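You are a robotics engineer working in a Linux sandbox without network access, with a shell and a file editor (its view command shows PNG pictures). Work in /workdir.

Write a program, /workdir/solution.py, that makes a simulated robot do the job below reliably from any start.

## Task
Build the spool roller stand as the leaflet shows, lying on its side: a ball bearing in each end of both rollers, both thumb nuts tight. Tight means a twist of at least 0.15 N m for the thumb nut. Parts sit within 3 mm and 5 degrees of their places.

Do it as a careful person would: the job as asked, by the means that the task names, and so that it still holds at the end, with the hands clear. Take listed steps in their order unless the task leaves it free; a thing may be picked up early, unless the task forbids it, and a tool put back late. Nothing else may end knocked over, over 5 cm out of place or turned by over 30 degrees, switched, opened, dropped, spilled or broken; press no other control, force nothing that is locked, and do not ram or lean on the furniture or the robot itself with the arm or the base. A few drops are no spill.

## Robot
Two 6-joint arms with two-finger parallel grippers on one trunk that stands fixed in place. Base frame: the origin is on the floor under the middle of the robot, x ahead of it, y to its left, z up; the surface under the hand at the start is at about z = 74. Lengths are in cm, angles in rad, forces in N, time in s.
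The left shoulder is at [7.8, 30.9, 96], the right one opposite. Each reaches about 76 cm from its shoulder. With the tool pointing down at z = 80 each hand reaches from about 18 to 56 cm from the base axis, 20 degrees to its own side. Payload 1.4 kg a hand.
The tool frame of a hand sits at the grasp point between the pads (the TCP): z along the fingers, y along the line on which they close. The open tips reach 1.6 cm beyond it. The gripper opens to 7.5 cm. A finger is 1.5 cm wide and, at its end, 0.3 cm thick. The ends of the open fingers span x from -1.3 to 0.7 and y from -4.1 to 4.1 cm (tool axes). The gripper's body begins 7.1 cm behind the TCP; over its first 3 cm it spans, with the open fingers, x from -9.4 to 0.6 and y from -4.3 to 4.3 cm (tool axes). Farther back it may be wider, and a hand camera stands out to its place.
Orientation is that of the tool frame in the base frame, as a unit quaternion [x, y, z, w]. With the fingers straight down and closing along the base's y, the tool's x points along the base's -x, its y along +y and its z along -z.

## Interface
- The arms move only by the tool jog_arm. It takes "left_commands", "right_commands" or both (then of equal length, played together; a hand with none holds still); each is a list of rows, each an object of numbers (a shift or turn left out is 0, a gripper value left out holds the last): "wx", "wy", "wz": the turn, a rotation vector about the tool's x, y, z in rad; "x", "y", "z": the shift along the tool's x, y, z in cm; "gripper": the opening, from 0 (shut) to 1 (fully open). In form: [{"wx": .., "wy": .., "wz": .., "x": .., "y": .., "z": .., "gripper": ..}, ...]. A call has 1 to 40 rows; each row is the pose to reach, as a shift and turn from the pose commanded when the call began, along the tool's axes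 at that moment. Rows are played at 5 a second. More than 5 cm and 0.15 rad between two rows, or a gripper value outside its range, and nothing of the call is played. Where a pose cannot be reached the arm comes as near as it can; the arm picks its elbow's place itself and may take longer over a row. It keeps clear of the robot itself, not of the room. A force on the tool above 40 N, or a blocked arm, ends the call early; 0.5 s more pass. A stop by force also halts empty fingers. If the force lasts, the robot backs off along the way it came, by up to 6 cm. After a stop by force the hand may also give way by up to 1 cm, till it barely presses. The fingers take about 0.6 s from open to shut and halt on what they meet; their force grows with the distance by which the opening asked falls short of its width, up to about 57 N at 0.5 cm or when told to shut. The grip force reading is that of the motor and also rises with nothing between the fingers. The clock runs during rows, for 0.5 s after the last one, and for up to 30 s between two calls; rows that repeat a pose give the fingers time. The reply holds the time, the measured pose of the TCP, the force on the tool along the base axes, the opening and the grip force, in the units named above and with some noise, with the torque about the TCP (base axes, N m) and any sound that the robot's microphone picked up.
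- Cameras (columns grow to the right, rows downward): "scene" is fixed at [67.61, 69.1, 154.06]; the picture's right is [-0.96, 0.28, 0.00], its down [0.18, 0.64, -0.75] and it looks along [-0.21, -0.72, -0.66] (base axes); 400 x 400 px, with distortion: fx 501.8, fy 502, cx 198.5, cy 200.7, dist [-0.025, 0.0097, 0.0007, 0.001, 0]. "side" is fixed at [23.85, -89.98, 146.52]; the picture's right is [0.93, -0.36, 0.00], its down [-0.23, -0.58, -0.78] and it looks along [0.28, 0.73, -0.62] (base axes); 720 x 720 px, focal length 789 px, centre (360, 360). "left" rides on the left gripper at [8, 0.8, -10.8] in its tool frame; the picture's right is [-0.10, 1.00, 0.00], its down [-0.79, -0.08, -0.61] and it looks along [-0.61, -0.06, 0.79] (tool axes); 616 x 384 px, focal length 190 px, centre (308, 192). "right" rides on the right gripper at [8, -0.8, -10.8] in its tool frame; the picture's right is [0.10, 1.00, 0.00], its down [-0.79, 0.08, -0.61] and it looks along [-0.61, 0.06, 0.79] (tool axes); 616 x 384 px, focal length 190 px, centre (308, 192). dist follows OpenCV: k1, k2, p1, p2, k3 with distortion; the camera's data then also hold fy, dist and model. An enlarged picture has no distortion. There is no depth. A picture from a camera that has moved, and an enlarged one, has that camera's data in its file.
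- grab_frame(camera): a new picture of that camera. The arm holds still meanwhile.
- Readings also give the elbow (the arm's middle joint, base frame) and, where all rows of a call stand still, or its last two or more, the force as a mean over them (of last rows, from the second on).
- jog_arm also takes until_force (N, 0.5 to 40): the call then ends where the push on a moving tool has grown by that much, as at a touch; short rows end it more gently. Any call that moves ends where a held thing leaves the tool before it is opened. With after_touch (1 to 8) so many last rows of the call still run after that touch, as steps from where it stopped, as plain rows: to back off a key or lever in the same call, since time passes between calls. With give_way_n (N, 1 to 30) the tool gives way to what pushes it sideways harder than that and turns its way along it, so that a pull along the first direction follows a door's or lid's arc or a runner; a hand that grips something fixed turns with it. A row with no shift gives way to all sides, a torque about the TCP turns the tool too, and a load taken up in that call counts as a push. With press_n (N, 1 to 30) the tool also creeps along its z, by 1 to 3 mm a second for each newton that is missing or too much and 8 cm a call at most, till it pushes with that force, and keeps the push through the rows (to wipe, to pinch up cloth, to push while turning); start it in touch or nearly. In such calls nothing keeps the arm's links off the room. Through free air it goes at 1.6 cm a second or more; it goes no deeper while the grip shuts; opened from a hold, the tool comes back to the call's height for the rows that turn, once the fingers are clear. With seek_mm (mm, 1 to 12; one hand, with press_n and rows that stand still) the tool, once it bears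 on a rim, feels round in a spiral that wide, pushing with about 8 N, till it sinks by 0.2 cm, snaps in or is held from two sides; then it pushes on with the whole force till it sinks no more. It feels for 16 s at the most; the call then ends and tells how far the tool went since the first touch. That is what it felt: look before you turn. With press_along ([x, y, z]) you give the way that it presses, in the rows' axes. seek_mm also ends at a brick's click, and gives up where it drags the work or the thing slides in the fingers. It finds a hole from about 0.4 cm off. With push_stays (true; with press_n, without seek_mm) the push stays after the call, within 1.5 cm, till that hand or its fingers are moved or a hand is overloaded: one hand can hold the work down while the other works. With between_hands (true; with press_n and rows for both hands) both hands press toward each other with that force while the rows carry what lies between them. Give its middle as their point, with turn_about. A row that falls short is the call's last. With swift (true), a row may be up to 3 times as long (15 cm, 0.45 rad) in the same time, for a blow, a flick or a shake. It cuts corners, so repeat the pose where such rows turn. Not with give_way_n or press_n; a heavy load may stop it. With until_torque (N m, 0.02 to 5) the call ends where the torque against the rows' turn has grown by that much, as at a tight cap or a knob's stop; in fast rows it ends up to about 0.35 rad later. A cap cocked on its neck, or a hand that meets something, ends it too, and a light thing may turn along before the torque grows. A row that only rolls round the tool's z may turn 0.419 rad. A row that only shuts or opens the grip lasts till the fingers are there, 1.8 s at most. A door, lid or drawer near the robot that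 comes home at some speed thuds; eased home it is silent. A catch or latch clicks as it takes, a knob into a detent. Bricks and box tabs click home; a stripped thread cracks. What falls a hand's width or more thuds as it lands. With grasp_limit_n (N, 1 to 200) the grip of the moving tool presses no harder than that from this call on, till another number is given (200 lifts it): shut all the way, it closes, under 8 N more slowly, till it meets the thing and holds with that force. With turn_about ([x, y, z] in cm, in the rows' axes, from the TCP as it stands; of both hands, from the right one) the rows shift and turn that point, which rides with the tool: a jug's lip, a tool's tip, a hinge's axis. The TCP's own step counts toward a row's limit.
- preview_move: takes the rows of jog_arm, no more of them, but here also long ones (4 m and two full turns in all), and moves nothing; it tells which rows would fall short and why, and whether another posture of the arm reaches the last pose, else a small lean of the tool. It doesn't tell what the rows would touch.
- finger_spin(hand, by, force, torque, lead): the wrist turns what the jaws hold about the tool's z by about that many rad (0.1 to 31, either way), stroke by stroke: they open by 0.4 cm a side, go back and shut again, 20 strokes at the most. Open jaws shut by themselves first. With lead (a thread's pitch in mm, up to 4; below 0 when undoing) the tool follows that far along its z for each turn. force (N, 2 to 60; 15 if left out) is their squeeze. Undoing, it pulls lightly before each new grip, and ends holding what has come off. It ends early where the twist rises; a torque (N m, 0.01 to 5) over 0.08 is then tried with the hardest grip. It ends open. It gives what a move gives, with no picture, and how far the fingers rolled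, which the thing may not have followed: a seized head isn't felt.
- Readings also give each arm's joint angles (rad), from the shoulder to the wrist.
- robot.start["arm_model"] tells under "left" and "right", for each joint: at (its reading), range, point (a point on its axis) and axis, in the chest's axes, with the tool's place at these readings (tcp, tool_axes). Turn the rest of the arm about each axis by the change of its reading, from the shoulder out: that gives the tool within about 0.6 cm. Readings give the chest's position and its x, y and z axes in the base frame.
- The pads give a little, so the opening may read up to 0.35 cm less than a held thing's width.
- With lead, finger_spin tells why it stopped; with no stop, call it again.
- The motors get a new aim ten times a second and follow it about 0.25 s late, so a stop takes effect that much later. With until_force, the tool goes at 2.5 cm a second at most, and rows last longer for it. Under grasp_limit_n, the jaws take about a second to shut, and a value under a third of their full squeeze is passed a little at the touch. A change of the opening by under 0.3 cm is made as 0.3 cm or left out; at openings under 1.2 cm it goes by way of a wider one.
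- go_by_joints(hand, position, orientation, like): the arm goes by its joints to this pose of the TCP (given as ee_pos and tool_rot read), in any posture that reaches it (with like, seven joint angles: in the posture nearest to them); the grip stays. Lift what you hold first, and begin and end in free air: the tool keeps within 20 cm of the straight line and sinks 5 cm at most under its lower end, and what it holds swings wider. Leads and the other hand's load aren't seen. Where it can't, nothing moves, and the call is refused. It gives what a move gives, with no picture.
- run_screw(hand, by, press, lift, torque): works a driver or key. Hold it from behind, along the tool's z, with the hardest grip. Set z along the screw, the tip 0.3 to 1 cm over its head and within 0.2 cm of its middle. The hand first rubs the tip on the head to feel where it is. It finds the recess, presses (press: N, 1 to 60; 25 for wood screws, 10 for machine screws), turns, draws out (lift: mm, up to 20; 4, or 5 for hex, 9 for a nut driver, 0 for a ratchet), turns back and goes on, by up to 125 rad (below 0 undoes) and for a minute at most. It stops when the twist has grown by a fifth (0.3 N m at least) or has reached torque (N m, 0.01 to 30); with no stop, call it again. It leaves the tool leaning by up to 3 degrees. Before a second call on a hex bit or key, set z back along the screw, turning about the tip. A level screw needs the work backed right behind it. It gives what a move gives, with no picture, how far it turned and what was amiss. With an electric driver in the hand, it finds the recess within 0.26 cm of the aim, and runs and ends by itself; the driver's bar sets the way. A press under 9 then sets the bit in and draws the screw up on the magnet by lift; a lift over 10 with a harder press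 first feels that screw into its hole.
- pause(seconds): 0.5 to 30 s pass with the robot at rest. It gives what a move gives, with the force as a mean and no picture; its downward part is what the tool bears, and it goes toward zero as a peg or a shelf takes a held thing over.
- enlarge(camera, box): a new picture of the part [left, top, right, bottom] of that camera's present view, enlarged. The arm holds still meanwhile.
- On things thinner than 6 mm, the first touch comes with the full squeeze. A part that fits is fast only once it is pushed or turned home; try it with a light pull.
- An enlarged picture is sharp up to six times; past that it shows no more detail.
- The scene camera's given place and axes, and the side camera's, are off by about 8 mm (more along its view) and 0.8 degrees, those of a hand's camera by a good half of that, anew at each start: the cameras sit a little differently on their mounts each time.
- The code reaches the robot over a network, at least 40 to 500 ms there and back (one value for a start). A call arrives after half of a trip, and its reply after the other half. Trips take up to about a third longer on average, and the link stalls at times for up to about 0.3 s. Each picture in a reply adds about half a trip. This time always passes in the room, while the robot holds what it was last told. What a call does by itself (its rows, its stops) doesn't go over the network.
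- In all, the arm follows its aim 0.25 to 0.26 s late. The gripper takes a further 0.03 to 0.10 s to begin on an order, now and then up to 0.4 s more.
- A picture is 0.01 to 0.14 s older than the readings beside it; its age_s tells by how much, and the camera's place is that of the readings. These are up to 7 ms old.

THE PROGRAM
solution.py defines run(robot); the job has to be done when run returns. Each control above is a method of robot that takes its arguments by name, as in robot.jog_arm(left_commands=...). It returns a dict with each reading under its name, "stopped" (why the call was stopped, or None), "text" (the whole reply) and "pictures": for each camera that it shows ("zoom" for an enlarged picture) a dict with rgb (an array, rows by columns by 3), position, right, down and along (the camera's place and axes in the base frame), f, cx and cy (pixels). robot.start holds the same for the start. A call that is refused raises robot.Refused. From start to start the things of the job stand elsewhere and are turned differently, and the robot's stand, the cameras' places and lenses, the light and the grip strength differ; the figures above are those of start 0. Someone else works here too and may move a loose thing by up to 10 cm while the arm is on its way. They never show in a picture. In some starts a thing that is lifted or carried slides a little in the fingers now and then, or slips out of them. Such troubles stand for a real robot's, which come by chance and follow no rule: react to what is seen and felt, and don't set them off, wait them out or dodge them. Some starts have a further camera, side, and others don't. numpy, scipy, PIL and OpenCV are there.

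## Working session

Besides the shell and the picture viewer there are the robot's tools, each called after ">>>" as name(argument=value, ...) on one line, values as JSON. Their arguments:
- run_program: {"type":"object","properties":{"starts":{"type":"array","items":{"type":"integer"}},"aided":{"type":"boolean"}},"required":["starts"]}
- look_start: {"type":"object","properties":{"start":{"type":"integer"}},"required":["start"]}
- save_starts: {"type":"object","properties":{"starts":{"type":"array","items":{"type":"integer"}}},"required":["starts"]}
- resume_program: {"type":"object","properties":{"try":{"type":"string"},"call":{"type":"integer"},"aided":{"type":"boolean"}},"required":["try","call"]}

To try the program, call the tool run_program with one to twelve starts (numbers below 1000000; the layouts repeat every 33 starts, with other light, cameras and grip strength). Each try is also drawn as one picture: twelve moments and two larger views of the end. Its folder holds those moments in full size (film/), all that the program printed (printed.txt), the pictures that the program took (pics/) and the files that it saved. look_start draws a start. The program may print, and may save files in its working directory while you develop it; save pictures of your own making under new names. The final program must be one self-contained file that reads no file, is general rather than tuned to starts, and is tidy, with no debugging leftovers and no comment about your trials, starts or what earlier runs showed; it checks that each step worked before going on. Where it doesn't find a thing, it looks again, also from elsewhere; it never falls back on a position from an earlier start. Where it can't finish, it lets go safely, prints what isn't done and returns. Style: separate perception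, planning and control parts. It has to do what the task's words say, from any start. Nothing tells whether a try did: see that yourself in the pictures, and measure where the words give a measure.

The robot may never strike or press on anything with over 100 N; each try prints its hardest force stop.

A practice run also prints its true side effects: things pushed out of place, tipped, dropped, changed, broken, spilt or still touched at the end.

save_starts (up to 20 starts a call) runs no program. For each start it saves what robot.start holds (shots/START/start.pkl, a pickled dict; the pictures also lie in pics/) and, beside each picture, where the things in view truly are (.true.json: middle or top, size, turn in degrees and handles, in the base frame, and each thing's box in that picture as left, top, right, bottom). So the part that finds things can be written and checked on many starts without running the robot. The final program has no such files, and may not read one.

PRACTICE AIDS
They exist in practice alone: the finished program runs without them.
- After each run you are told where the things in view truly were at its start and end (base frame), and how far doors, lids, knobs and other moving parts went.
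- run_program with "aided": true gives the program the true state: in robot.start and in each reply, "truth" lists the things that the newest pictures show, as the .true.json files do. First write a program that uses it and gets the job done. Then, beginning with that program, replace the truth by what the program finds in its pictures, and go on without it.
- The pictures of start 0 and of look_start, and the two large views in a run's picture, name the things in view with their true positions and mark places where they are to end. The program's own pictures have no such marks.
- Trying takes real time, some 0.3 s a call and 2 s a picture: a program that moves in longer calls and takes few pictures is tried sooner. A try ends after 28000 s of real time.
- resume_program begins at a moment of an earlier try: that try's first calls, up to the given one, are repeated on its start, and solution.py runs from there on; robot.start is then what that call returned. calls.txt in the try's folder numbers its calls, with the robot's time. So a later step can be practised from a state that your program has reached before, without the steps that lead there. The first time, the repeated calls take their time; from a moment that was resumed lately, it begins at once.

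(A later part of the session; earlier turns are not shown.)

```bash
cd /workdir; cat > dev/lg <<'E'
#!/bin/bash
# lg run start [from-step] [to-step] [f]
f=/workdir/runs/$(printf %03d $1)_start$2/log.txt
awk -v a=${3:-0} -v b=${4:-99} '/^STEP/{s=$2} s>=a&&s<=b' $f | { if [ -z "$5" ]; then grep -v "^   fit"; else cat; fi; } | grep -v "^== check" | sed -E 's/\[ +/[/g; s/ +\]/]/g; s/([^ ]) +/\1 /g' | cut -c 1-${W:-170}
E
chmod +x dev/lg; dev/lg 26 1 1 | head -90
```

```text
STEP 1 setting out the axle plate
  pick [37] axle plate right at [45.73 -1.26 74.01] tilt 10 course -2 cost 0.0
   pick miss [-0.75 1.65 -2.85 0.05 -0.64 -0.07] F[-0.2, -1.0, 0.3] w3.37
   in hand [-0.83 -0.12 -0.7 -0.11 -0.69 -0.51] F[0.5, 1.6, -2.8] w0.68
  set down [35. -3. 74.] 82.5
STEP 2 fitting a bearing
  pick [54] bearing left at [37.06 10.54 75.59] tilt 20 course -36 cost 0.2
   pick miss [1.71 -0.47 -0.57 -0.23 -0.34 0.12] F[-0.2, -0.4, 0.2] w3.81
   in hand [-2.18 1.34 0.33 0.49 -0.3 0.03] F[-0.3, 0.5, -1.1] w2.07
   offset [67] [1.43 -0.67 107.74 -0.18 -0.24 -0.09]
   offset [70] [-1.58 0.03 95.84 -0.04 0.02 0.27]
   offset [73] [-0.29 -0.49 96.22 -0.36 -0.18 0.29]
   lowered 8.50 [-0.12 -0.15 86.01 -0.34 -0.07 0.3] F[0.1, 0.7, 1.3] w2.07
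   lowered 2.00 [0.96 0.39 21.47 -0.32 -0.05 0.06] F[-0.7, 0.6, 0.9] w2.07
   lowered 0.80 [0.35 -0.2 8.84 -0.29 -0.06 0.16] F[-0.7, 0.5, 1.0] w2.07
   offset [78] [-0.95 0.83 8.82 -0.12 0.75 0.88]
   on stand bearing [0.23 0.12 0.77 0.07 0.4 0.]
STEP 3 fitting a bearing
  pick [83] bearing left at [35.45 15.49 75.59] tilt 20 course -32 cost 0.2
   pick miss [-0.27 -0.64 -1.21 0.01 0.03 0.] F[0.2, 0.6, 1.3] w3.77
   in hand [0.05 -0.1 -1.12 -0.15 -0.48 0.01] F[1.1, 1.0, -1.6] w2.04
   offset [95] [0.27 -0.75 107.35 0.06 0.08 0.39]
   offset [98] [-0.52 1.89 97.13 0.11 0.35 0.88]
   offset [101] [1.35 -0.63 96.5 0.27 -0.33 -0.39]
   offset [104] [-0.44 0.16 96.77 0.36 -0.31 0.06]
   lowered 8.50 [0.51 -0. 85.21 0.38 -0.3 -0.08] F[0.8, 0.0, 1.4] w2.04
   lowered 2.00 [0.58 -1.87 19.23 -0.14 -0.21 -0.03] F[-0.6, -0.2, 0.5] w2.04
   lowered 0.80 [-1.34 -1.44 7.48 0.07 -0.21 0.24] F[-0.2, 0.3, 1.2] w2.04
   offset [109] [0.07 0.55 8.04 0.18 -0.07 -1.42]
   on stand bearing [-0.14 -0.16 0.81 0.46 -0.02 0.]
STEP 4 fitting a cross brace
  pick [114] cross brace right at [41.83 -41.57 74.5] tilt 15 course -9 cost 0.0
   pick miss [-1.98 0.73 -2.31 -0.18 -0.36 -0.03] F[0.5, -0.1, 1.1] w5.95
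   in hand [0.12 1.6 -1.41 0.32 -0.06 -0.11] F[-0.4, 0.5, -2.9] w4.08
   offset [127] [0.43 -1.1 24.05 -0.38 -0.37 -0.35]
   offset [130] [-0.17 0.37 10.74 0.26 0.3 -0.37]
   lowered -0.05 [-0.37 -0.62 -0.42 0.04 0.39 -0.49] F[-0.6, -1.7, 3.1] w4.08
   lowered -0.10 [-0.37 -0.62 -0.52 0.04 0.39 -0.49] F[-1.1, -1.2, 2.6] w4.08
   offset [134] [-0.16 -0. -0.63 0.43 0.38 -0.36]
   on stand cross brace [-0.1 -0.13 -0.66 0.16 -0.03 -0.3]
STEP 5 fitting a roller
  pick [139] roller left at [48.69 15.56 74.02] tilt 15 course -26 cost 0.0
   pick miss [-2.23 0.44 -1.01 -0.47 -0.27 -0.24] F[-0.6, 1.2, 1.3] w5.64
   in hand [2.7 -1.63 -0.54 0.22 -0.62 -0.35] F[1.1, -0.6, -2.1] w3.6
   offset [152] [-0.98 -0.54 103.66 -0.69 -0.66 -0.24]
   offset [155] [0.33 -1.01 92.24 -0.47 -0.34 -0.15]
   lowered 8.40 [-0.05 -0.81 85.7 -0.46 -0.3 -0.31] F[2.9, -3.7, 0.6] w3.6
   offset [158] [0.17 -0.49 85.4 -0.44 -0.31 -0.19]
   lowered 1.10 [-1.16 1.58 17.02 0.12 0.03 -0.12] F[-0.1, -0.3, 1.3] w3.6
   lowered -0.10 [-1.21 0.45 5.29 0.06 0.19 -0.11] F[0.0, 0.4, 1.4] w3.6
   offset [162] [-0.05 0.1 6.2 -0.08 0.59 -0.08]
   lowered 10.45 [-1.45 2.19 108.12 0.39 0.61 0.04] F[-3.6, 4.7, -1.5] w3.6
   offset [165] [-0.55 0.99 108.41 0.42 0.45 -0.79]
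   offset [168] [-0.59 0.39 97.14 0.18 0.08 -0.15]
   lowered 8.40 [-0.57 0.47 85.48 0.07 0.02 -0.04] F[1.9, -2.1, 0.6] w3.6
   offset [171] [-0.68 0.48 85.49 0.17 0.04 -0.13]
   lowered 1.10 [-0.94 1.41 15.07 0.38 0.28 -0.15] F[0.3, 0.4, 1.6] w3.6
   lowered -0.10 [-0.73 1.22 2.28 0.38 0.29 -0.16] F[0.5, -0.5, 1.0] w3.6
   offset [175] [-0.1 0.28 2.47 0.39 0.36 -0.32]
   on stand roller [0.08 0.08 0.76 0.02 -0.02 -0.]
STEP 6 fitting a roller
  pick [180] roller left at [57.03 20.71 74.] tilt 20 course -5 cost 0.1
   pick miss [-2.05 -1.12 -0.61 0.11 0.06 -0.24] F[-0.6, 1.4, 1.8] w5.58
   in hand [1.15 -0.34 2.09 -0.57 -0.33 -0.19] F[0.3, -0.3, -2.3] w3.6
   offset [192] [1.59 -0.02 106.79 0.23 -0.23 -0.36]
   offset [195] [0.83 0.05 93.49 -0.17 -0.04 0.3]
   lowered 8.40 [-0.23 -1.08 86.77 -0.32 0.18 0.4] F[0.1, 1.1, 1.2] w3.6
   offset [198] [-0.41 -0.73 86.79 -0.35 0.15 0.26]
   lowered 1.10 [-0.83 0.4 12.65 -0.22 -0.04 0.28] F[0.0, 0.6, 1.6] w3.6
   lowered -0.10 [1.2 -0.7 0.67 -0.21 -0.12 0.6] F[-0.5, 0.8, 4.6] w3.6
   offset [202] [0.42 -0.06 1.12 0.19 -0.43 0.55]
   on stand roller [0.81 0.17 2.14 0.55 -0.39 -0.]
STEP 7 fitting a bearing
  pick [207] bearing left at [32.22 25.39 75.6] tilt 10 course -8 cost 0.0
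   pick miss [0.64 -1.19 -0.09 -0.27 -0.36 -0.19] F[0.9, 1.0, 0.6] w3.81
   in hand [0.38 1.45 0.47 0.04 0.3 -0.24] F[0.5, 0.4, -1.7] w2.07
   offset [219] [-2.78 -3.26 41.29 -0.25 -0.15 -0.09]
   offset [222] [-0.2 -0.06 27.76 -0.07 0.04 0.23]
   lowered 1.70 [-0.31 0.55 18.19 0.05 0.04 0.34] F[0.4, 0.8, 0.8] w2.07
   lowered 0.75 [0.4 0.38 8.5 0.06 0.05 0.23] F[0.4, 0.6, 1.8] w2.07
   offset [226] [0.52 1.02 8.37 1.16 -0.19 0.3]
   on stand bearing None
STEP 8 fitting a bearing
  pick [231] bearing left at [33.83 20.44 75.6] tilt 10 course -15 cost 0.0
   pick miss [0.49 0.35 0.17 0.06 0.13 0.05] F[0.1, 0.1, 1.5] w3.77
   in hand [0.33 1.33 0.77 0.94 0.52 0.06] F[-0.4, 0.0, -1.7] w2.07
   offset [243] [0.27 0.4 40.17 0.07 0.58 -0.02]
   offset [246] [0.56 0.63 29.1 0.07 -0.25 -0.11]
   lowered 1.70 [-0.71 0.97 16.3 0.3 -0.14 0.01] F[0.3, -0.6, 1.5] w2.07
   lowered 0.75 [-0.53 0.81 7.48 0.3 -0.04 0.12] F[-0.9, 0.1, 0.9] w2.07
```

```bash
cd /workdir; wc -l src/*.py dev/h.py; cat dev/lg
```

```text
   113 src/a_base.py
   371 src/b_shapes.py
    88 src/b_zchain.py
   257 src/c_vision.py
   166 src/d_belief.py
   230 src/e_eye.py
   345 src/f_plan.py
    86 src/g_arm.py
    80 src/h_cell.py
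   102 src/i_scout.py
   224 src/j_fitter.py
   146 src/k_nuts.py
    42 src/l_job.py
   150 dev/h.py
  2400 total
#!/bin/bash
# lg run start [from-step] [to-step] [f]
f=/workdir/runs/$(printf %03d $1)_start$2/log.txt
awk -v a=${3:-0} -v b=${4:-99} '/^STEP/{s=$2} s>=a&&s<=b' $f | { if [ -z "$5" ]; then grep -v "^   fit"; else cat; fi; } | grep -v "^== check" | sed -E 's/\[ +/[/g; s/ +\]/]/g; s/([^ ]) +/\1 /g' | cut -c 1-${W:-170}
```

```bash
cd /workdir; cat src/a_base.py src/b_shapes.py src/b_zchain.py
```

```text
"""Builds the spool roller stand with two soft arms that are guided by their hand cameras.

The file has five parts: geometry, perception, planning, control and the job itself.
Lengths are in cm, angles in rad, and poses are 4 x 4 matrices.
"""
import collections
import functools
import itertools
from dataclasses import dataclass, replace

import cv2
import numpy as np
from scipy.linalg import block_diag
from scipy.spatial import ConvexHull
from scipy.spatial.transform import Rotation
from scipy.stats import siegelslopes

# ======================================================================================
# Geometry
# ======================================================================================

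UP = np.array([0.0, 0.0, 1.0])
HANDS = ("left", "right")
SIDES = {"left": 1, "right": -1}
OTHER = {"left": "right", "right": "left"}
DEG = np.pi / 180


def unit(v):
    v = np.asarray(v, float)
    return v / np.maximum(np.linalg.norm(v, axis=-1, keepdims=True), 1e-12)


def norm(v):
    return float(np.linalg.norm(v))


def wrap(angle, period=2 * np.pi):
    return (angle + period / 2) % period - period / 2


def rot(vector):
    return cv2.Rodrigues(np.asarray(vector, float))[0]


def rot_z(angle):
    return rot([0.0, 0.0, angle])


def rot_vector(matrix):
    return Rotation.from_matrix(matrix).as_rotvec()


def nearest_rotation(matrix):
    return Rotation.from_matrix(matrix).as_matrix()


def turn_between(a, b):
    """The smallest rotation that takes direction a to direction b."""
    a, b = unit(a), unit(b)
    axis = np.cross(a, b)
    return rot(unit(axis) * np.arctan2(norm(axis), a @ b))


def angle_between(a, b):
    return float(np.arccos(np.clip(unit(a) @ unit(b), -1, 1)))


def pose(position=(0, 0, 0), rotation=None):
    result = np.eye(4)
    result[:3, 3] = position
    if rotation is not None:
        result[:3, :3] = rotation
    return result


def inv(p):
    return pose(-p[:3, :3].T @ p[:3, 3], p[:3, :3].T)


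def apply(p, points):
    return np.asarray(points, float) @ p[:3, :3].T + p[:3, 3]


def shifted(p, shift):
    return pose(p[:3, 3] + shift, p[:3, :3])


def difference(a, b):
    """Shift and turn from pose a to pose b, in the axes of a."""
    step = inv(a) @ b
    return np.r_[step[:3, 3], rot_vector(step[:3, :3])]


def stepped(p, step):
    return p @ pose(step[:3], rot(step[3:]))


def blend(a, b, share):
    return stepped(a, difference(a, b) * share)


def heading(p):
    return float(np.arctan2(p[1, 0], p[0, 0]))


def lean(p):
    return angle_between(p[:3, 2], UP)


def upright(p):
    """The same pose with its z axis turned to the vertical."""
    return pose(p[:3, 3], turn_between(p[:3, 2], UP) @ p[:3, :3])


# ======================================================================================
# Geometry: the shapes of the parts, each with its origin in the middle of its underside
# ======================================================================================

TOP, BOTTOM = (0, 90), (0, -90)


@dataclass
class Edges:
    """Points on edges, with the way the edge runs and the way a colour channel rises across it."""
    points: np.ndarray
    tangents: np.ndarray
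    rising: np.ndarray
    channels: np.ndarray
    weights: np.ndarray
    play: np.ndarray              # how far a loose part may have the edge out of place

    @staticmethod
    def of(points, tangents, rising, channel, weight=1.0):
        count = len(points)
        return Edges(points, np.broadcast_to(tangents, (count, 3)), np.broadcast_to(rising, (count, 3)),
                     np.full(count, CHANNEL_INDEX[channel]), np.full(count, float(weight)), np.zeros(count))

    @staticmethod
    def join(pieces):
        return Edges(*(np.concatenate([getattr(p, name) for p in pieces]) for name in Edges.__annotations__))

    def subset(self, keep):
        return Edges(*(getattr(self, name)[keep] for name in Edges.__annotations__))

    def moved(self, where):
        turn = where[:3, :3].T
        return replace(self, points=apply(where, self.points), tangents=self.tangents @ turn, rising=self.rising @ turn)


@dataclass
class Block:
    """A convex solid: the planes of its faces, and points spread over its skin."""
    normals: np.ndarray
    offsets: np.ndarray
    skin: np.ndarray

    @staticmethod
    def box(low, high):
        grid = np.array(list(itertools.product(*(spaced(a, b) for a, b in zip(low, high)))))
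        skin = grid[np.any(np.isclose(grid, low) | np.isclose(grid, high), axis=1)]
        return Block(np.vstack([np.eye(3), -np.eye(3)]), np.r_[high, -np.asarray(low, float)], skin)

    @staticmethod
    def column(radius, bottom, top, centre=(0, 0), sides=16):
        normals = radial(np.arange(sides) * 2 * np.pi / sides)
        offsets = normals[:, :2] @ centre + radius * np.cos(np.pi / sides)
        skin = np.vstack([circle(radius, z, centre, int(6 + 8 * radius))[0] for z in spaced(bottom, top)])
        return Block(np.vstack([normals, UP, -UP]), np.r_[offsets, top, -bottom], skin)

    @staticmethod
    def hull(corners):
        planes = np.unique(ConvexHull(corners).equations.round(6), axis=0)
        return Block(planes[:, :3], -planes[:, 3], np.array(corners, float))

    def grown(self, margin):
        return Block(self.normals, self.offsets + margin, self.skin)

    def moved(self, where):
        normals = self.normals @ where[:3, :3].T
        return Block(normals, self.offsets + normals @ where[:3, 3], apply(where, self.skin))

    def distance(self, points):
        """A lower bound of each point's distance, below zero inside."""
        return (points @ self.normals.T - self.offsets).max(-1)

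    def blocks(self, eye, points):
        """Whether the solid lies between the eye and each point."""
        room = self.offsets - 0.015 - self.normals @ eye
        rate = (points - eye) @ self.normals.T
        share = room / np.where(np.abs(rate) < 1e-9, 1e-9, rate)
        enter = np.where(rate < 0, share, 0).max(-1)
        leave = np.where(rate >= 0, share, 1).min(-1)
        return enter < leave


def spaced(low, high, spacing=0.7):
    return np.linspace(low, high, 1 + int(np.ceil((high - low) / spacing)))


def radial(angles):
    return np.stack([np.cos(angles), np.sin(angles), np.zeros_like(angles)], -1)


def circle(radius, height, centre=(0, 0), count=48):
    """A level circle as its points and their outward directions."""
    outward = radial((np.arange(count) + 0.5) * 2 * np.pi / count)
    return outward * radius + [centre[0], centre[1], height], outward


def rectangle(half_x, half_y, height, corner=0.1, spacing=0.25):
    """The straight sides of a level rectangle as their points and outward directions."""
    points, outward = [], []
    for axis, sign in itertools.product((0, 1), (-1, 1)):
        half = (half_x, half_y)
        reach = half[1 - axis] - corner
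        side = np.full((max(3, int(2 * reach / spacing)), 3), float(height))
        side[:, axis], side[:, 1 - axis] = sign * half[axis], np.linspace(-reach, reach, len(side))
        points.append(side)
        outward.append(np.tile(sign * np.eye(3)[axis], (len(side), 1)))
    return np.vstack(points), np.vstack(outward)


def facing(eye, points, normals):
    return np.einsum("ni,ni->n", unit(eye - points), np.broadcast_to(normals, points.shape))


def marking(eye, outline, channel, inward=True, weight=1.0, face=UP):
    """An outline on a level face, across which the channel rises inward or outward."""
    points, outward = outline
    edges = Edges.of(points, np.cross(UP, outward), -outward if inward else outward, channel, weight)
    return edges.subset(facing(eye, points, face) > 0.1)


def rim(eye, outline, slopes, channel, sign=1, weight=1.0):
    """Those parts of a rim that stand out against what lies behind.

    slopes tells how many degrees the normals of the rim's two faces point above the level.
    """
    points, outward = outline
    first, second = (outward * np.cos(s * DEG) + UP * np.sin(s * DEG) for s in slopes)
    edges = Edges.of(points, np.cross(UP, outward), -sign * unit(first + second), channel, weight)
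    return edges.subset(facing(eye, points, first) * facing(eye, points, second) < 0)


def flanks(eye, radius, bottom, top, channel, centre=(0, 0), sign=1, weight=1.0, spacing=0.2):
    """The two lines along which an upright cylinder ends for the eye."""
    away = eye[:2] - centre
    bearing, spread = np.arctan2(away[1], away[0]), np.arccos(min(1.0, radius / max(norm(away), 1e-6)))
    heights = np.linspace(bottom, top, max(3, int((top - bottom) / spacing)))
    outward = np.repeat(radial(np.array([bearing - spread, bearing + spread])), len(heights), axis=0)
    points = outward * radius + [centre[0], centre[1], 0] + np.tile(heights, 2)[:, None] * UP
    return Edges.of(points, UP, -sign * outward, channel, weight).subset(np.full(len(points), spread > 0.5))


def box_outline(eye, low, high, channel, skip=None, spacing=0.15):
    """The silhouette of a box, without the edges of the face whose normal is skip."""
    pieces = []
    for axis, signs in itertools.product(range(3), itertools.product((-1, 1), repeat=2)):
        others = [k for k in range(3) if k != axis]
        normals = [sign * np.eye(3)[k] for k, sign in zip(others, signs)]
        if skip is not None and any(n @ skip > 0.5 for n in normals):
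            continue
        points = np.zeros((max(2, int((high[axis] - low[axis]) / spacing)), 3))
        points[:, axis] = np.linspace(low[axis] + 0.12, high[axis] - 0.12, len(points))
        for k, sign in zip(others, signs):
            points[:, k] = high[k] if sign > 0 else low[k]
        edges = Edges.of(points, np.eye(3)[axis], -normals[0] - normals[1], channel)
        pieces.append(edges.subset(facing(eye, points, normals[0]) * facing(eye, points, normals[1]) < 0))
    return Edges.join(pieces)


class Shape:
    """What all parts have: solids, the edges that an eye sees, and the turns that leave them the same."""
    name: str
    height: float
    solids: list
    rests = (0.0,)                # heights above the bench at which it may be found
    symmetry = np.pi              # the smallest turn that changes nothing; 0 for a round part
    play = 0.08                   # how far it may be out of place on the stand
    fit_error = (0.015, 0.002)    # how well its edges can give its place and its attitude
    depth_error = 0.002           # and its distance from the eye, as a share of it

    def edges(self, eye):
        raise NotImplementedError

    def skin(self):
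        return np.vstack([solid.skin for solid in self.solids])

    def solids_at(self, where, margin=0.0):
        return [solid.grown(margin).moved(where) for solid in self.solids]

    def against_background(self, eye, edges, solids):
        behind = edges.points + unit(edges.points - eye) * 30
        covered = np.zeros(len(behind), bool)
        for solid in solids:
            covered |= solid.blocks(eye, behind)
        return edges.subset(~covered)


class Plate(Shape):
    """What the two plates have in common."""
    name, height, rests = "plate", 0.8, (0.6,)
    length, width, thickness = 15.0, 5.0, 0.8
    slot = (3.07, 0.87)
    pitch = 5.2                   # from the middle to each axle
    axles = ((-pitch, 0.0), (pitch, 0.0))
    solids = [Block.box((-7.5, -2.5, 0), (7.5, 2.5, 0.8))]

    def slab_edges(self, eye):
        top, bottom = (rectangle(self.length / 2, self.width / 2, z, 0.6) for z in (self.thickness, 0))
        slot = rectangle(self.slot[0] / 2, self.slot[1] / 2, self.thickness, 0.12, 0.15)
        return [rim(eye, top, TOP, "orange"), rim(eye, bottom, BOTTOM, "orange", weight=0.6),
                marking(eye, slot, "bright", inward=False)]

    def edges(self, eye):
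        return Edges.join(self.slab_edges(eye))


class SidePlate(Plate):
    name, rests, play = "side plate", (1.2, 0.0), 0.04
    hole_radius = 0.436

    def edges(self, eye):
        holes = [marking(eye, circle(self.hole_radius, self.height, c, 16), "bright", False) for c in self.axles]
        return Edges.join(self.slab_edges(eye) + holes)


class AxlePlate(Plate):
    name, height, rests = "axle plate", 10.15, (0.0,)
    thread, radius, chamfer, flat = 8.6, 0.4, 0.13, 0.305
    solids = Plate.solids + [Block.column(0.38, 0.8, 10.0, c) for c in Plate.axles]

    def tip_edges(self, eye):
        pieces = []
        for centre in self.axles:
            shoulder = self.height - self.chamfer
            pieces += [flanks(eye, self.radius, self.thread + 0.3, shoulder - 0.05, "steel", centre, spacing=0.12),
                       rim(eye, circle(self.radius, shoulder, centre, 32), (0, 45), "steel"),
                       rim(eye, circle(self.radius - self.chamfer, self.height, centre, 24), (45, 90), "steel")]
        return pieces

    def edges(self, eye):
        return Edges.join(self.slab_edges(eye) + self.tip_edges(eye))


class Bearing(Shape):
    name, height, rests, symmetry, play = "bearing", 0.7, (1.6, 0.0), 0, 0.03
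    fit_error, depth_error = (0.03, 0.015), 0.012
    radius = 1.1
    seal = (0.617, 0.933)
    solids = [Block.column(1.1, 0, 0.7)]

    def edges(self, eye):
        return Edges.join([marking(eye, circle(self.seal[1], self.height), "red"),
                           marking(eye, circle(self.seal[0], self.height, count=32), "red", inward=False)])


class Roller(Shape):
    name, height, symmetry = "roller", 7.4, 0
    fit_error, depth_error = (0.03, 0.004), 0.005
    radius, flange_radius, flange, mouth = 1.5, 1.9, 0.3, 1.2
    solids = [Block.column(1.5, 0, 7.4), Block.column(1.9, 0, 0.3), Block.column(1.9, 7.1, 7.4)]

    def edges(self, eye):
        pieces = [flanks(eye, self.radius, self.flange + 0.2, self.height - self.flange - 0.2, "pale"),
                  marking(eye, circle(self.mouth, self.height, count=40), "bright", inward=False)]
        for bottom in (0, self.height - self.flange):
            for z, face in ((bottom, BOTTOM), (bottom + self.flange, TOP)):
                edges = rim(eye, circle(self.flange_radius, z, count=64), face, "pale")
                pieces.append(self.against_background(eye, edges, self.solids[:1]))
        return Edges.join(pieces)


class Brace(Shape):
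    name, height, rests = "cross brace", 9.1, (0.5,)
    fit_error, depth_error = (0.03, 0.006), 0.005
    width, thickness = 4.2, 0.8
    tab_width, tab = 3.0, 0.7
    solids = [Block.box((-2.1, -0.4, 0.7), (2.1, 0.4, 8.4)), Block.box((-1.5, -0.4, 0.1), (1.5, 0.4, 9.0))]

    def edges(self, eye):
        x, y, tab_x = self.width / 2, self.thickness / 2, self.tab_width / 2
        edges = Edges.join([box_outline(eye, (-x, -y, self.tab), (x, y, self.height - self.tab), "blue"),
                            box_outline(eye, (-tab_x, -y, self.height - self.tab), (tab_x, y, self.height - 0.08),
                                        "blue", skip=-UP)])
        return self.against_background(eye, edges, [solid.grown(-0.05) for solid in self.solids])


class Nut(Shape):
    name, height, symmetry = "thumb nut", 1.4, 0
    fit_error, depth_error = (0.04, 0.02), 0.01
    radius, boss, bore = 1.4, 0.4, 0.43
    start, seat, lead = 10.05, 9.3, 0.125      # heights on the stand at which its thread takes and ends
    solids = [Block.column(1.4, 0.4, 1.4), Block.column(0.7, 0, 0.4)]

    def edges(self, eye):
        return Edges.join([rim(eye, circle(self.radius, self.height, count=64), TOP, "dark"),
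                           rim(eye, circle(self.radius, self.boss, count=64), BOTTOM, "dark"),
                           flanks(eye, self.radius + 0.03, self.boss + 0.1, self.height - 0.1, "dark", weight=0.5),
                           marking(eye, circle(self.bore, self.height, count=16), "dark")])


PLATE, SIDE_PLATE, AXLE_PLATE = Plate(), SidePlate(), AxlePlate()
BEARING, ROLLER, BRACE, NUT = Bearing(), Roller(), Brace(), Nut()


class Stand(AxlePlate):
    """The axle plate with the parts that are on it so far, each as its shape and its pose on the plate."""

    def __init__(self, parts=()):
        self.parts = list(parts)
        self.solids = AXLE_PLATE.solids + [s for shape, seat in self.parts for s in shape.solids_at(seat)]

    def without(self, shape, seat):
        return Stand(part for part in self.parts if part[0] is not shape or norm(part[1][:3, 3] - seat[:3, 3]) > 2)

    def plus(self, shape, seat):
        return Stand(self.without(shape, seat).parts + [(shape, seat)])

    def edges(self, eye):
        pieces = self.slab_edges(eye)
        shapes = [shape for shape, _ in self.parts]
        if ROLLER not in shapes or SIDE_PLATE in shapes:
            pieces += self.tip_edges(eye)
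        else:
            pieces += [marking(eye, circle(self.flat, self.height, centre, 24), "bright") for centre in self.axles]
        for part in self.parts:
            shape, seat = part
            edges = shape.edges(apply(inv(seat), eye)).moved(seat)
            if shape in (ROLLER, BRACE):
                edges = edges.subset(edges.channels != CHANNEL_INDEX["bright"])
                behind = [s for other in self.parts if other is not part and other[0] in (ROLLER, BRACE)
                          for s in other[0].solids_at(other[1], 0.15)]
                edges = self.against_background(eye, edges, behind)
            if shape is SIDE_PLATE:
                edges = edges.subset(edges.channels == CHANNEL_INDEX["orange"])
            pieces.append(replace(edges, weights=edges.weights * (0.014 / shape.play) ** 2, play=edges.play + shape.play))
        return Edges.join(pieces)


class FingerOutline(Shape):
    """The fingers as their own camera sees them, dark against the bench; the origin is the TCP."""
    solids = []
    lines = (((0.51, 0.06, 1.45), (0.56, 0.16, 1.45), (0, 0, 1), 3),          # from, to, way out, points
             ((0.54, 0.35, 1.06), (0.55, 0.77, -1.32), (0, 1, 0), 20),
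             ((0.59, 1.01, -1.95), (0.61, 1.73, -3.7), (0, 1, 0), 16),
             ((0.32, 0.0, 1.47), (-0.38, 0.0, 1.47), (0, -1, 0), 6),
             ((-0.96, 0.0, 1.12), (-2.85, 0.0, -1.47), (0, -1, 0), 16))

    def __init__(self, opening):
        self.opening = opening

    def edges(self, eye):
        pieces = []
        for side, (first, last, way_out, count) in itertools.product((-1, 1), self.lines):
            if way_out[1] < 0 and side * eye[1] > self.opening / 2 - 0.3:
                continue
            mirror = np.array([1, side, 1])
            points = (np.linspace(first, last, count) + [0, self.opening / 2, 0]) * mirror
            pieces.append(Edges.of(points, unit(points[-1] - points[0]), way_out * mirror, "bright",
                                   3 if way_out[2] else 1))
        return Edges.join(pieces)


FINGERTIPS = np.array([0.0, 0.0, 1.2])
FINGER_SECTIONS = ((1.6, -0.7, 0.6, 0.3), (-1.5, -3.2, 0.7, 0.8), (-4.7, -8.5, 0.7, 2.2), (-7.1, -9.5, 0.7, 2.8))
GRIPPER_BODY = Block.box((-9.4, -4.6, -14), (0.7, 4.6, -6.8))
HAND_CAMERA = Block.box((0, -2.8, -14), (10.5, 2.8, -8.8))
WRIST = Block.box((-16, -4.5, -28), (0, 4.5, -13))


def finger_corners(section, side):
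    z, back, front, thickness = section
    return [(x, side * y, z) for x in (back, front) for y in (0, thickness)]


FINGERS = {side: [Block.hull(finger_corners(a, side) + finger_corners(b, side))
                  for a, b in itertools.pairwise(FINGER_SECTIONS)] for side in (-1, 1)}


def gripper_solids(opening):
    """The fingers and their body, in the tool's axes."""
    return [solid.moved(pose((0, side * opening / 2, 0))) for side in (-1, 1) for solid in FINGERS[side]] + [GRIPPER_BODY]


# ======================================================================================
# Geometry: the arms
# ======================================================================================

def skew(v):
    return np.cross(np.eye(3), v)


def poses(positions, rotations):
    """Like pose, for any number of them."""
    result = np.zeros(np.shape(rotations)[:-2] + (4, 4))
    result[..., :3, :3], result[..., :3, 3], result[..., 3, 3] = rotations, positions, 1
    return result


class Chain:
    """The kinematics of one arm as its readings describe it; all methods take whole batches."""

    def __init__(self, start, hand):
        model = start["arm_model"][hand]
        chest = pose(start["chest position"], nearest_rotation(np.transpose(start["chest axes"])))
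        used = [i for i, (low, high) in enumerate(model["range"]) if high > low]
        self.home = np.array(model["at"])[used]
        self.low, self.high = np.array(model["range"])[used].T
        self.points = apply(chest, np.array(model["point"])[used])
        self.axes = unit(np.array(model["axis"])[used] @ chest[:3, :3].T)
        self.tool = chest @ pose(model["tcp"], nearest_rotation(np.transpose(model["tool_axes"])))
        self.shoulder = self.points[0]
        self.generators = np.zeros((len(used), 4, 4))
        for generator, axis, point in zip(self.generators, self.axes, self.points):
            generator[:3, :3], generator[:3, 3] = skew(axis), np.cross(point, axis)

    def links(self, joints):
        """How each link has moved from its home; the links are the first axis of the result."""
        turns = np.moveaxis(np.asarray(joints) - self.home, -1, 0)[..., None, None]
        steps = [np.eye(4) + np.sin(t) * g + (1 - np.cos(t)) * (g @ g) for t, g in zip(turns, self.generators)]
        return np.array(list(itertools.accumulate(steps, np.matmul)))

    def forward(self, joints):
        return self.links(joints)[-1] @ self.tool

    def motion(self, joints):
        """The tool's pose, and the shift and turn that each joint gives the tool's point."""
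        links = self.links(joints)
        tool = links[-1] @ self.tool
        axes = np.einsum("j...ab,jb->j...a", links[..., :3, :3], self.axes)
        points = np.einsum("j...ab,jb->j...a", links[..., :3, :3], self.points) + links[..., :3, 3]
        return tool, np.moveaxis(np.concatenate([np.cross(axes, tool[..., :3, 3] - points), axes], -1), 0, -1)

    def bearing(self, points):
        away = np.asarray(points)[..., :2] - self.shoulder[:2]
        return np.arctan2(away[..., 1], away[..., 0])

    def seed(self, targets):
        """The home posture, swung round to each target and rolled like it."""
        joints = np.tile(self.home, (len(targets), 1))
        swing = wrap(self.bearing(targets[:, :3, 3]) - self.bearing(self.tool[:3, 3]))
        joints[:, 0] += swing * np.sign(self.axes[0, 2])
        turn = np.swapaxes(self.forward(joints)[:, :3, :3], 1, 2) @ targets[:, :3, :3]
        roll = np.arctan2(turn[:, 1, 0] - turn[:, 0, 1], turn[:, 0, 0] + turn[:, 1, 1])
        joints[:, -1] = wrap(joints[:, -1] + roll * np.sign(self.axes[-1] @ self.tool[:3, 2]))
        return joints

    def inverse(self, targets, seed=None):
        """The joints for each target, whatever their limits, and whether they do reach it."""
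        batch = np.reshape(targets, (-1, 4, 4))
        joints = self.seed(batch) if seed is None else np.array(np.broadcast_to(seed, (len(batch), 6)))
        scale = np.array([1, 1, 1, 20, 20, 20])
        busy = np.arange(len(batch))
        for _ in range(25):
            tool, motion = self.motion(joints[busy])
            turn = Rotation.from_matrix(batch[busy, :3, :3] @ np.swapaxes(tool[:, :3, :3], 1, 2)).as_rotvec()
            miss = np.hstack([batch[busy, :3, 3] - tool[:, :3, 3], turn]) * scale
            off = np.abs(miss).max(1) > 1e-3
            busy, miss, motion = busy[off], miss[off], motion[off] * scale[:, None]
            if not len(busy):
                break
            back = np.swapaxes(motion, 1, 2)
            step = np.linalg.solve(back @ motion + 0.3 * np.eye(6), back @ miss[..., None])[..., 0]
            joints[busy] += step / np.maximum(1, np.abs(step).max(1, keepdims=True) / 0.4)
        shape = np.shape(targets)[:-2]
        return joints.reshape(shape + (6,)), ~np.isin(np.arange(len(batch)), busy).reshape(shape)

    def room(self, joints):
        """How far the joint that is nearest to a limit is from it."""
        return np.minimum(joints - self.low, self.high - joints).min(-1)
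```

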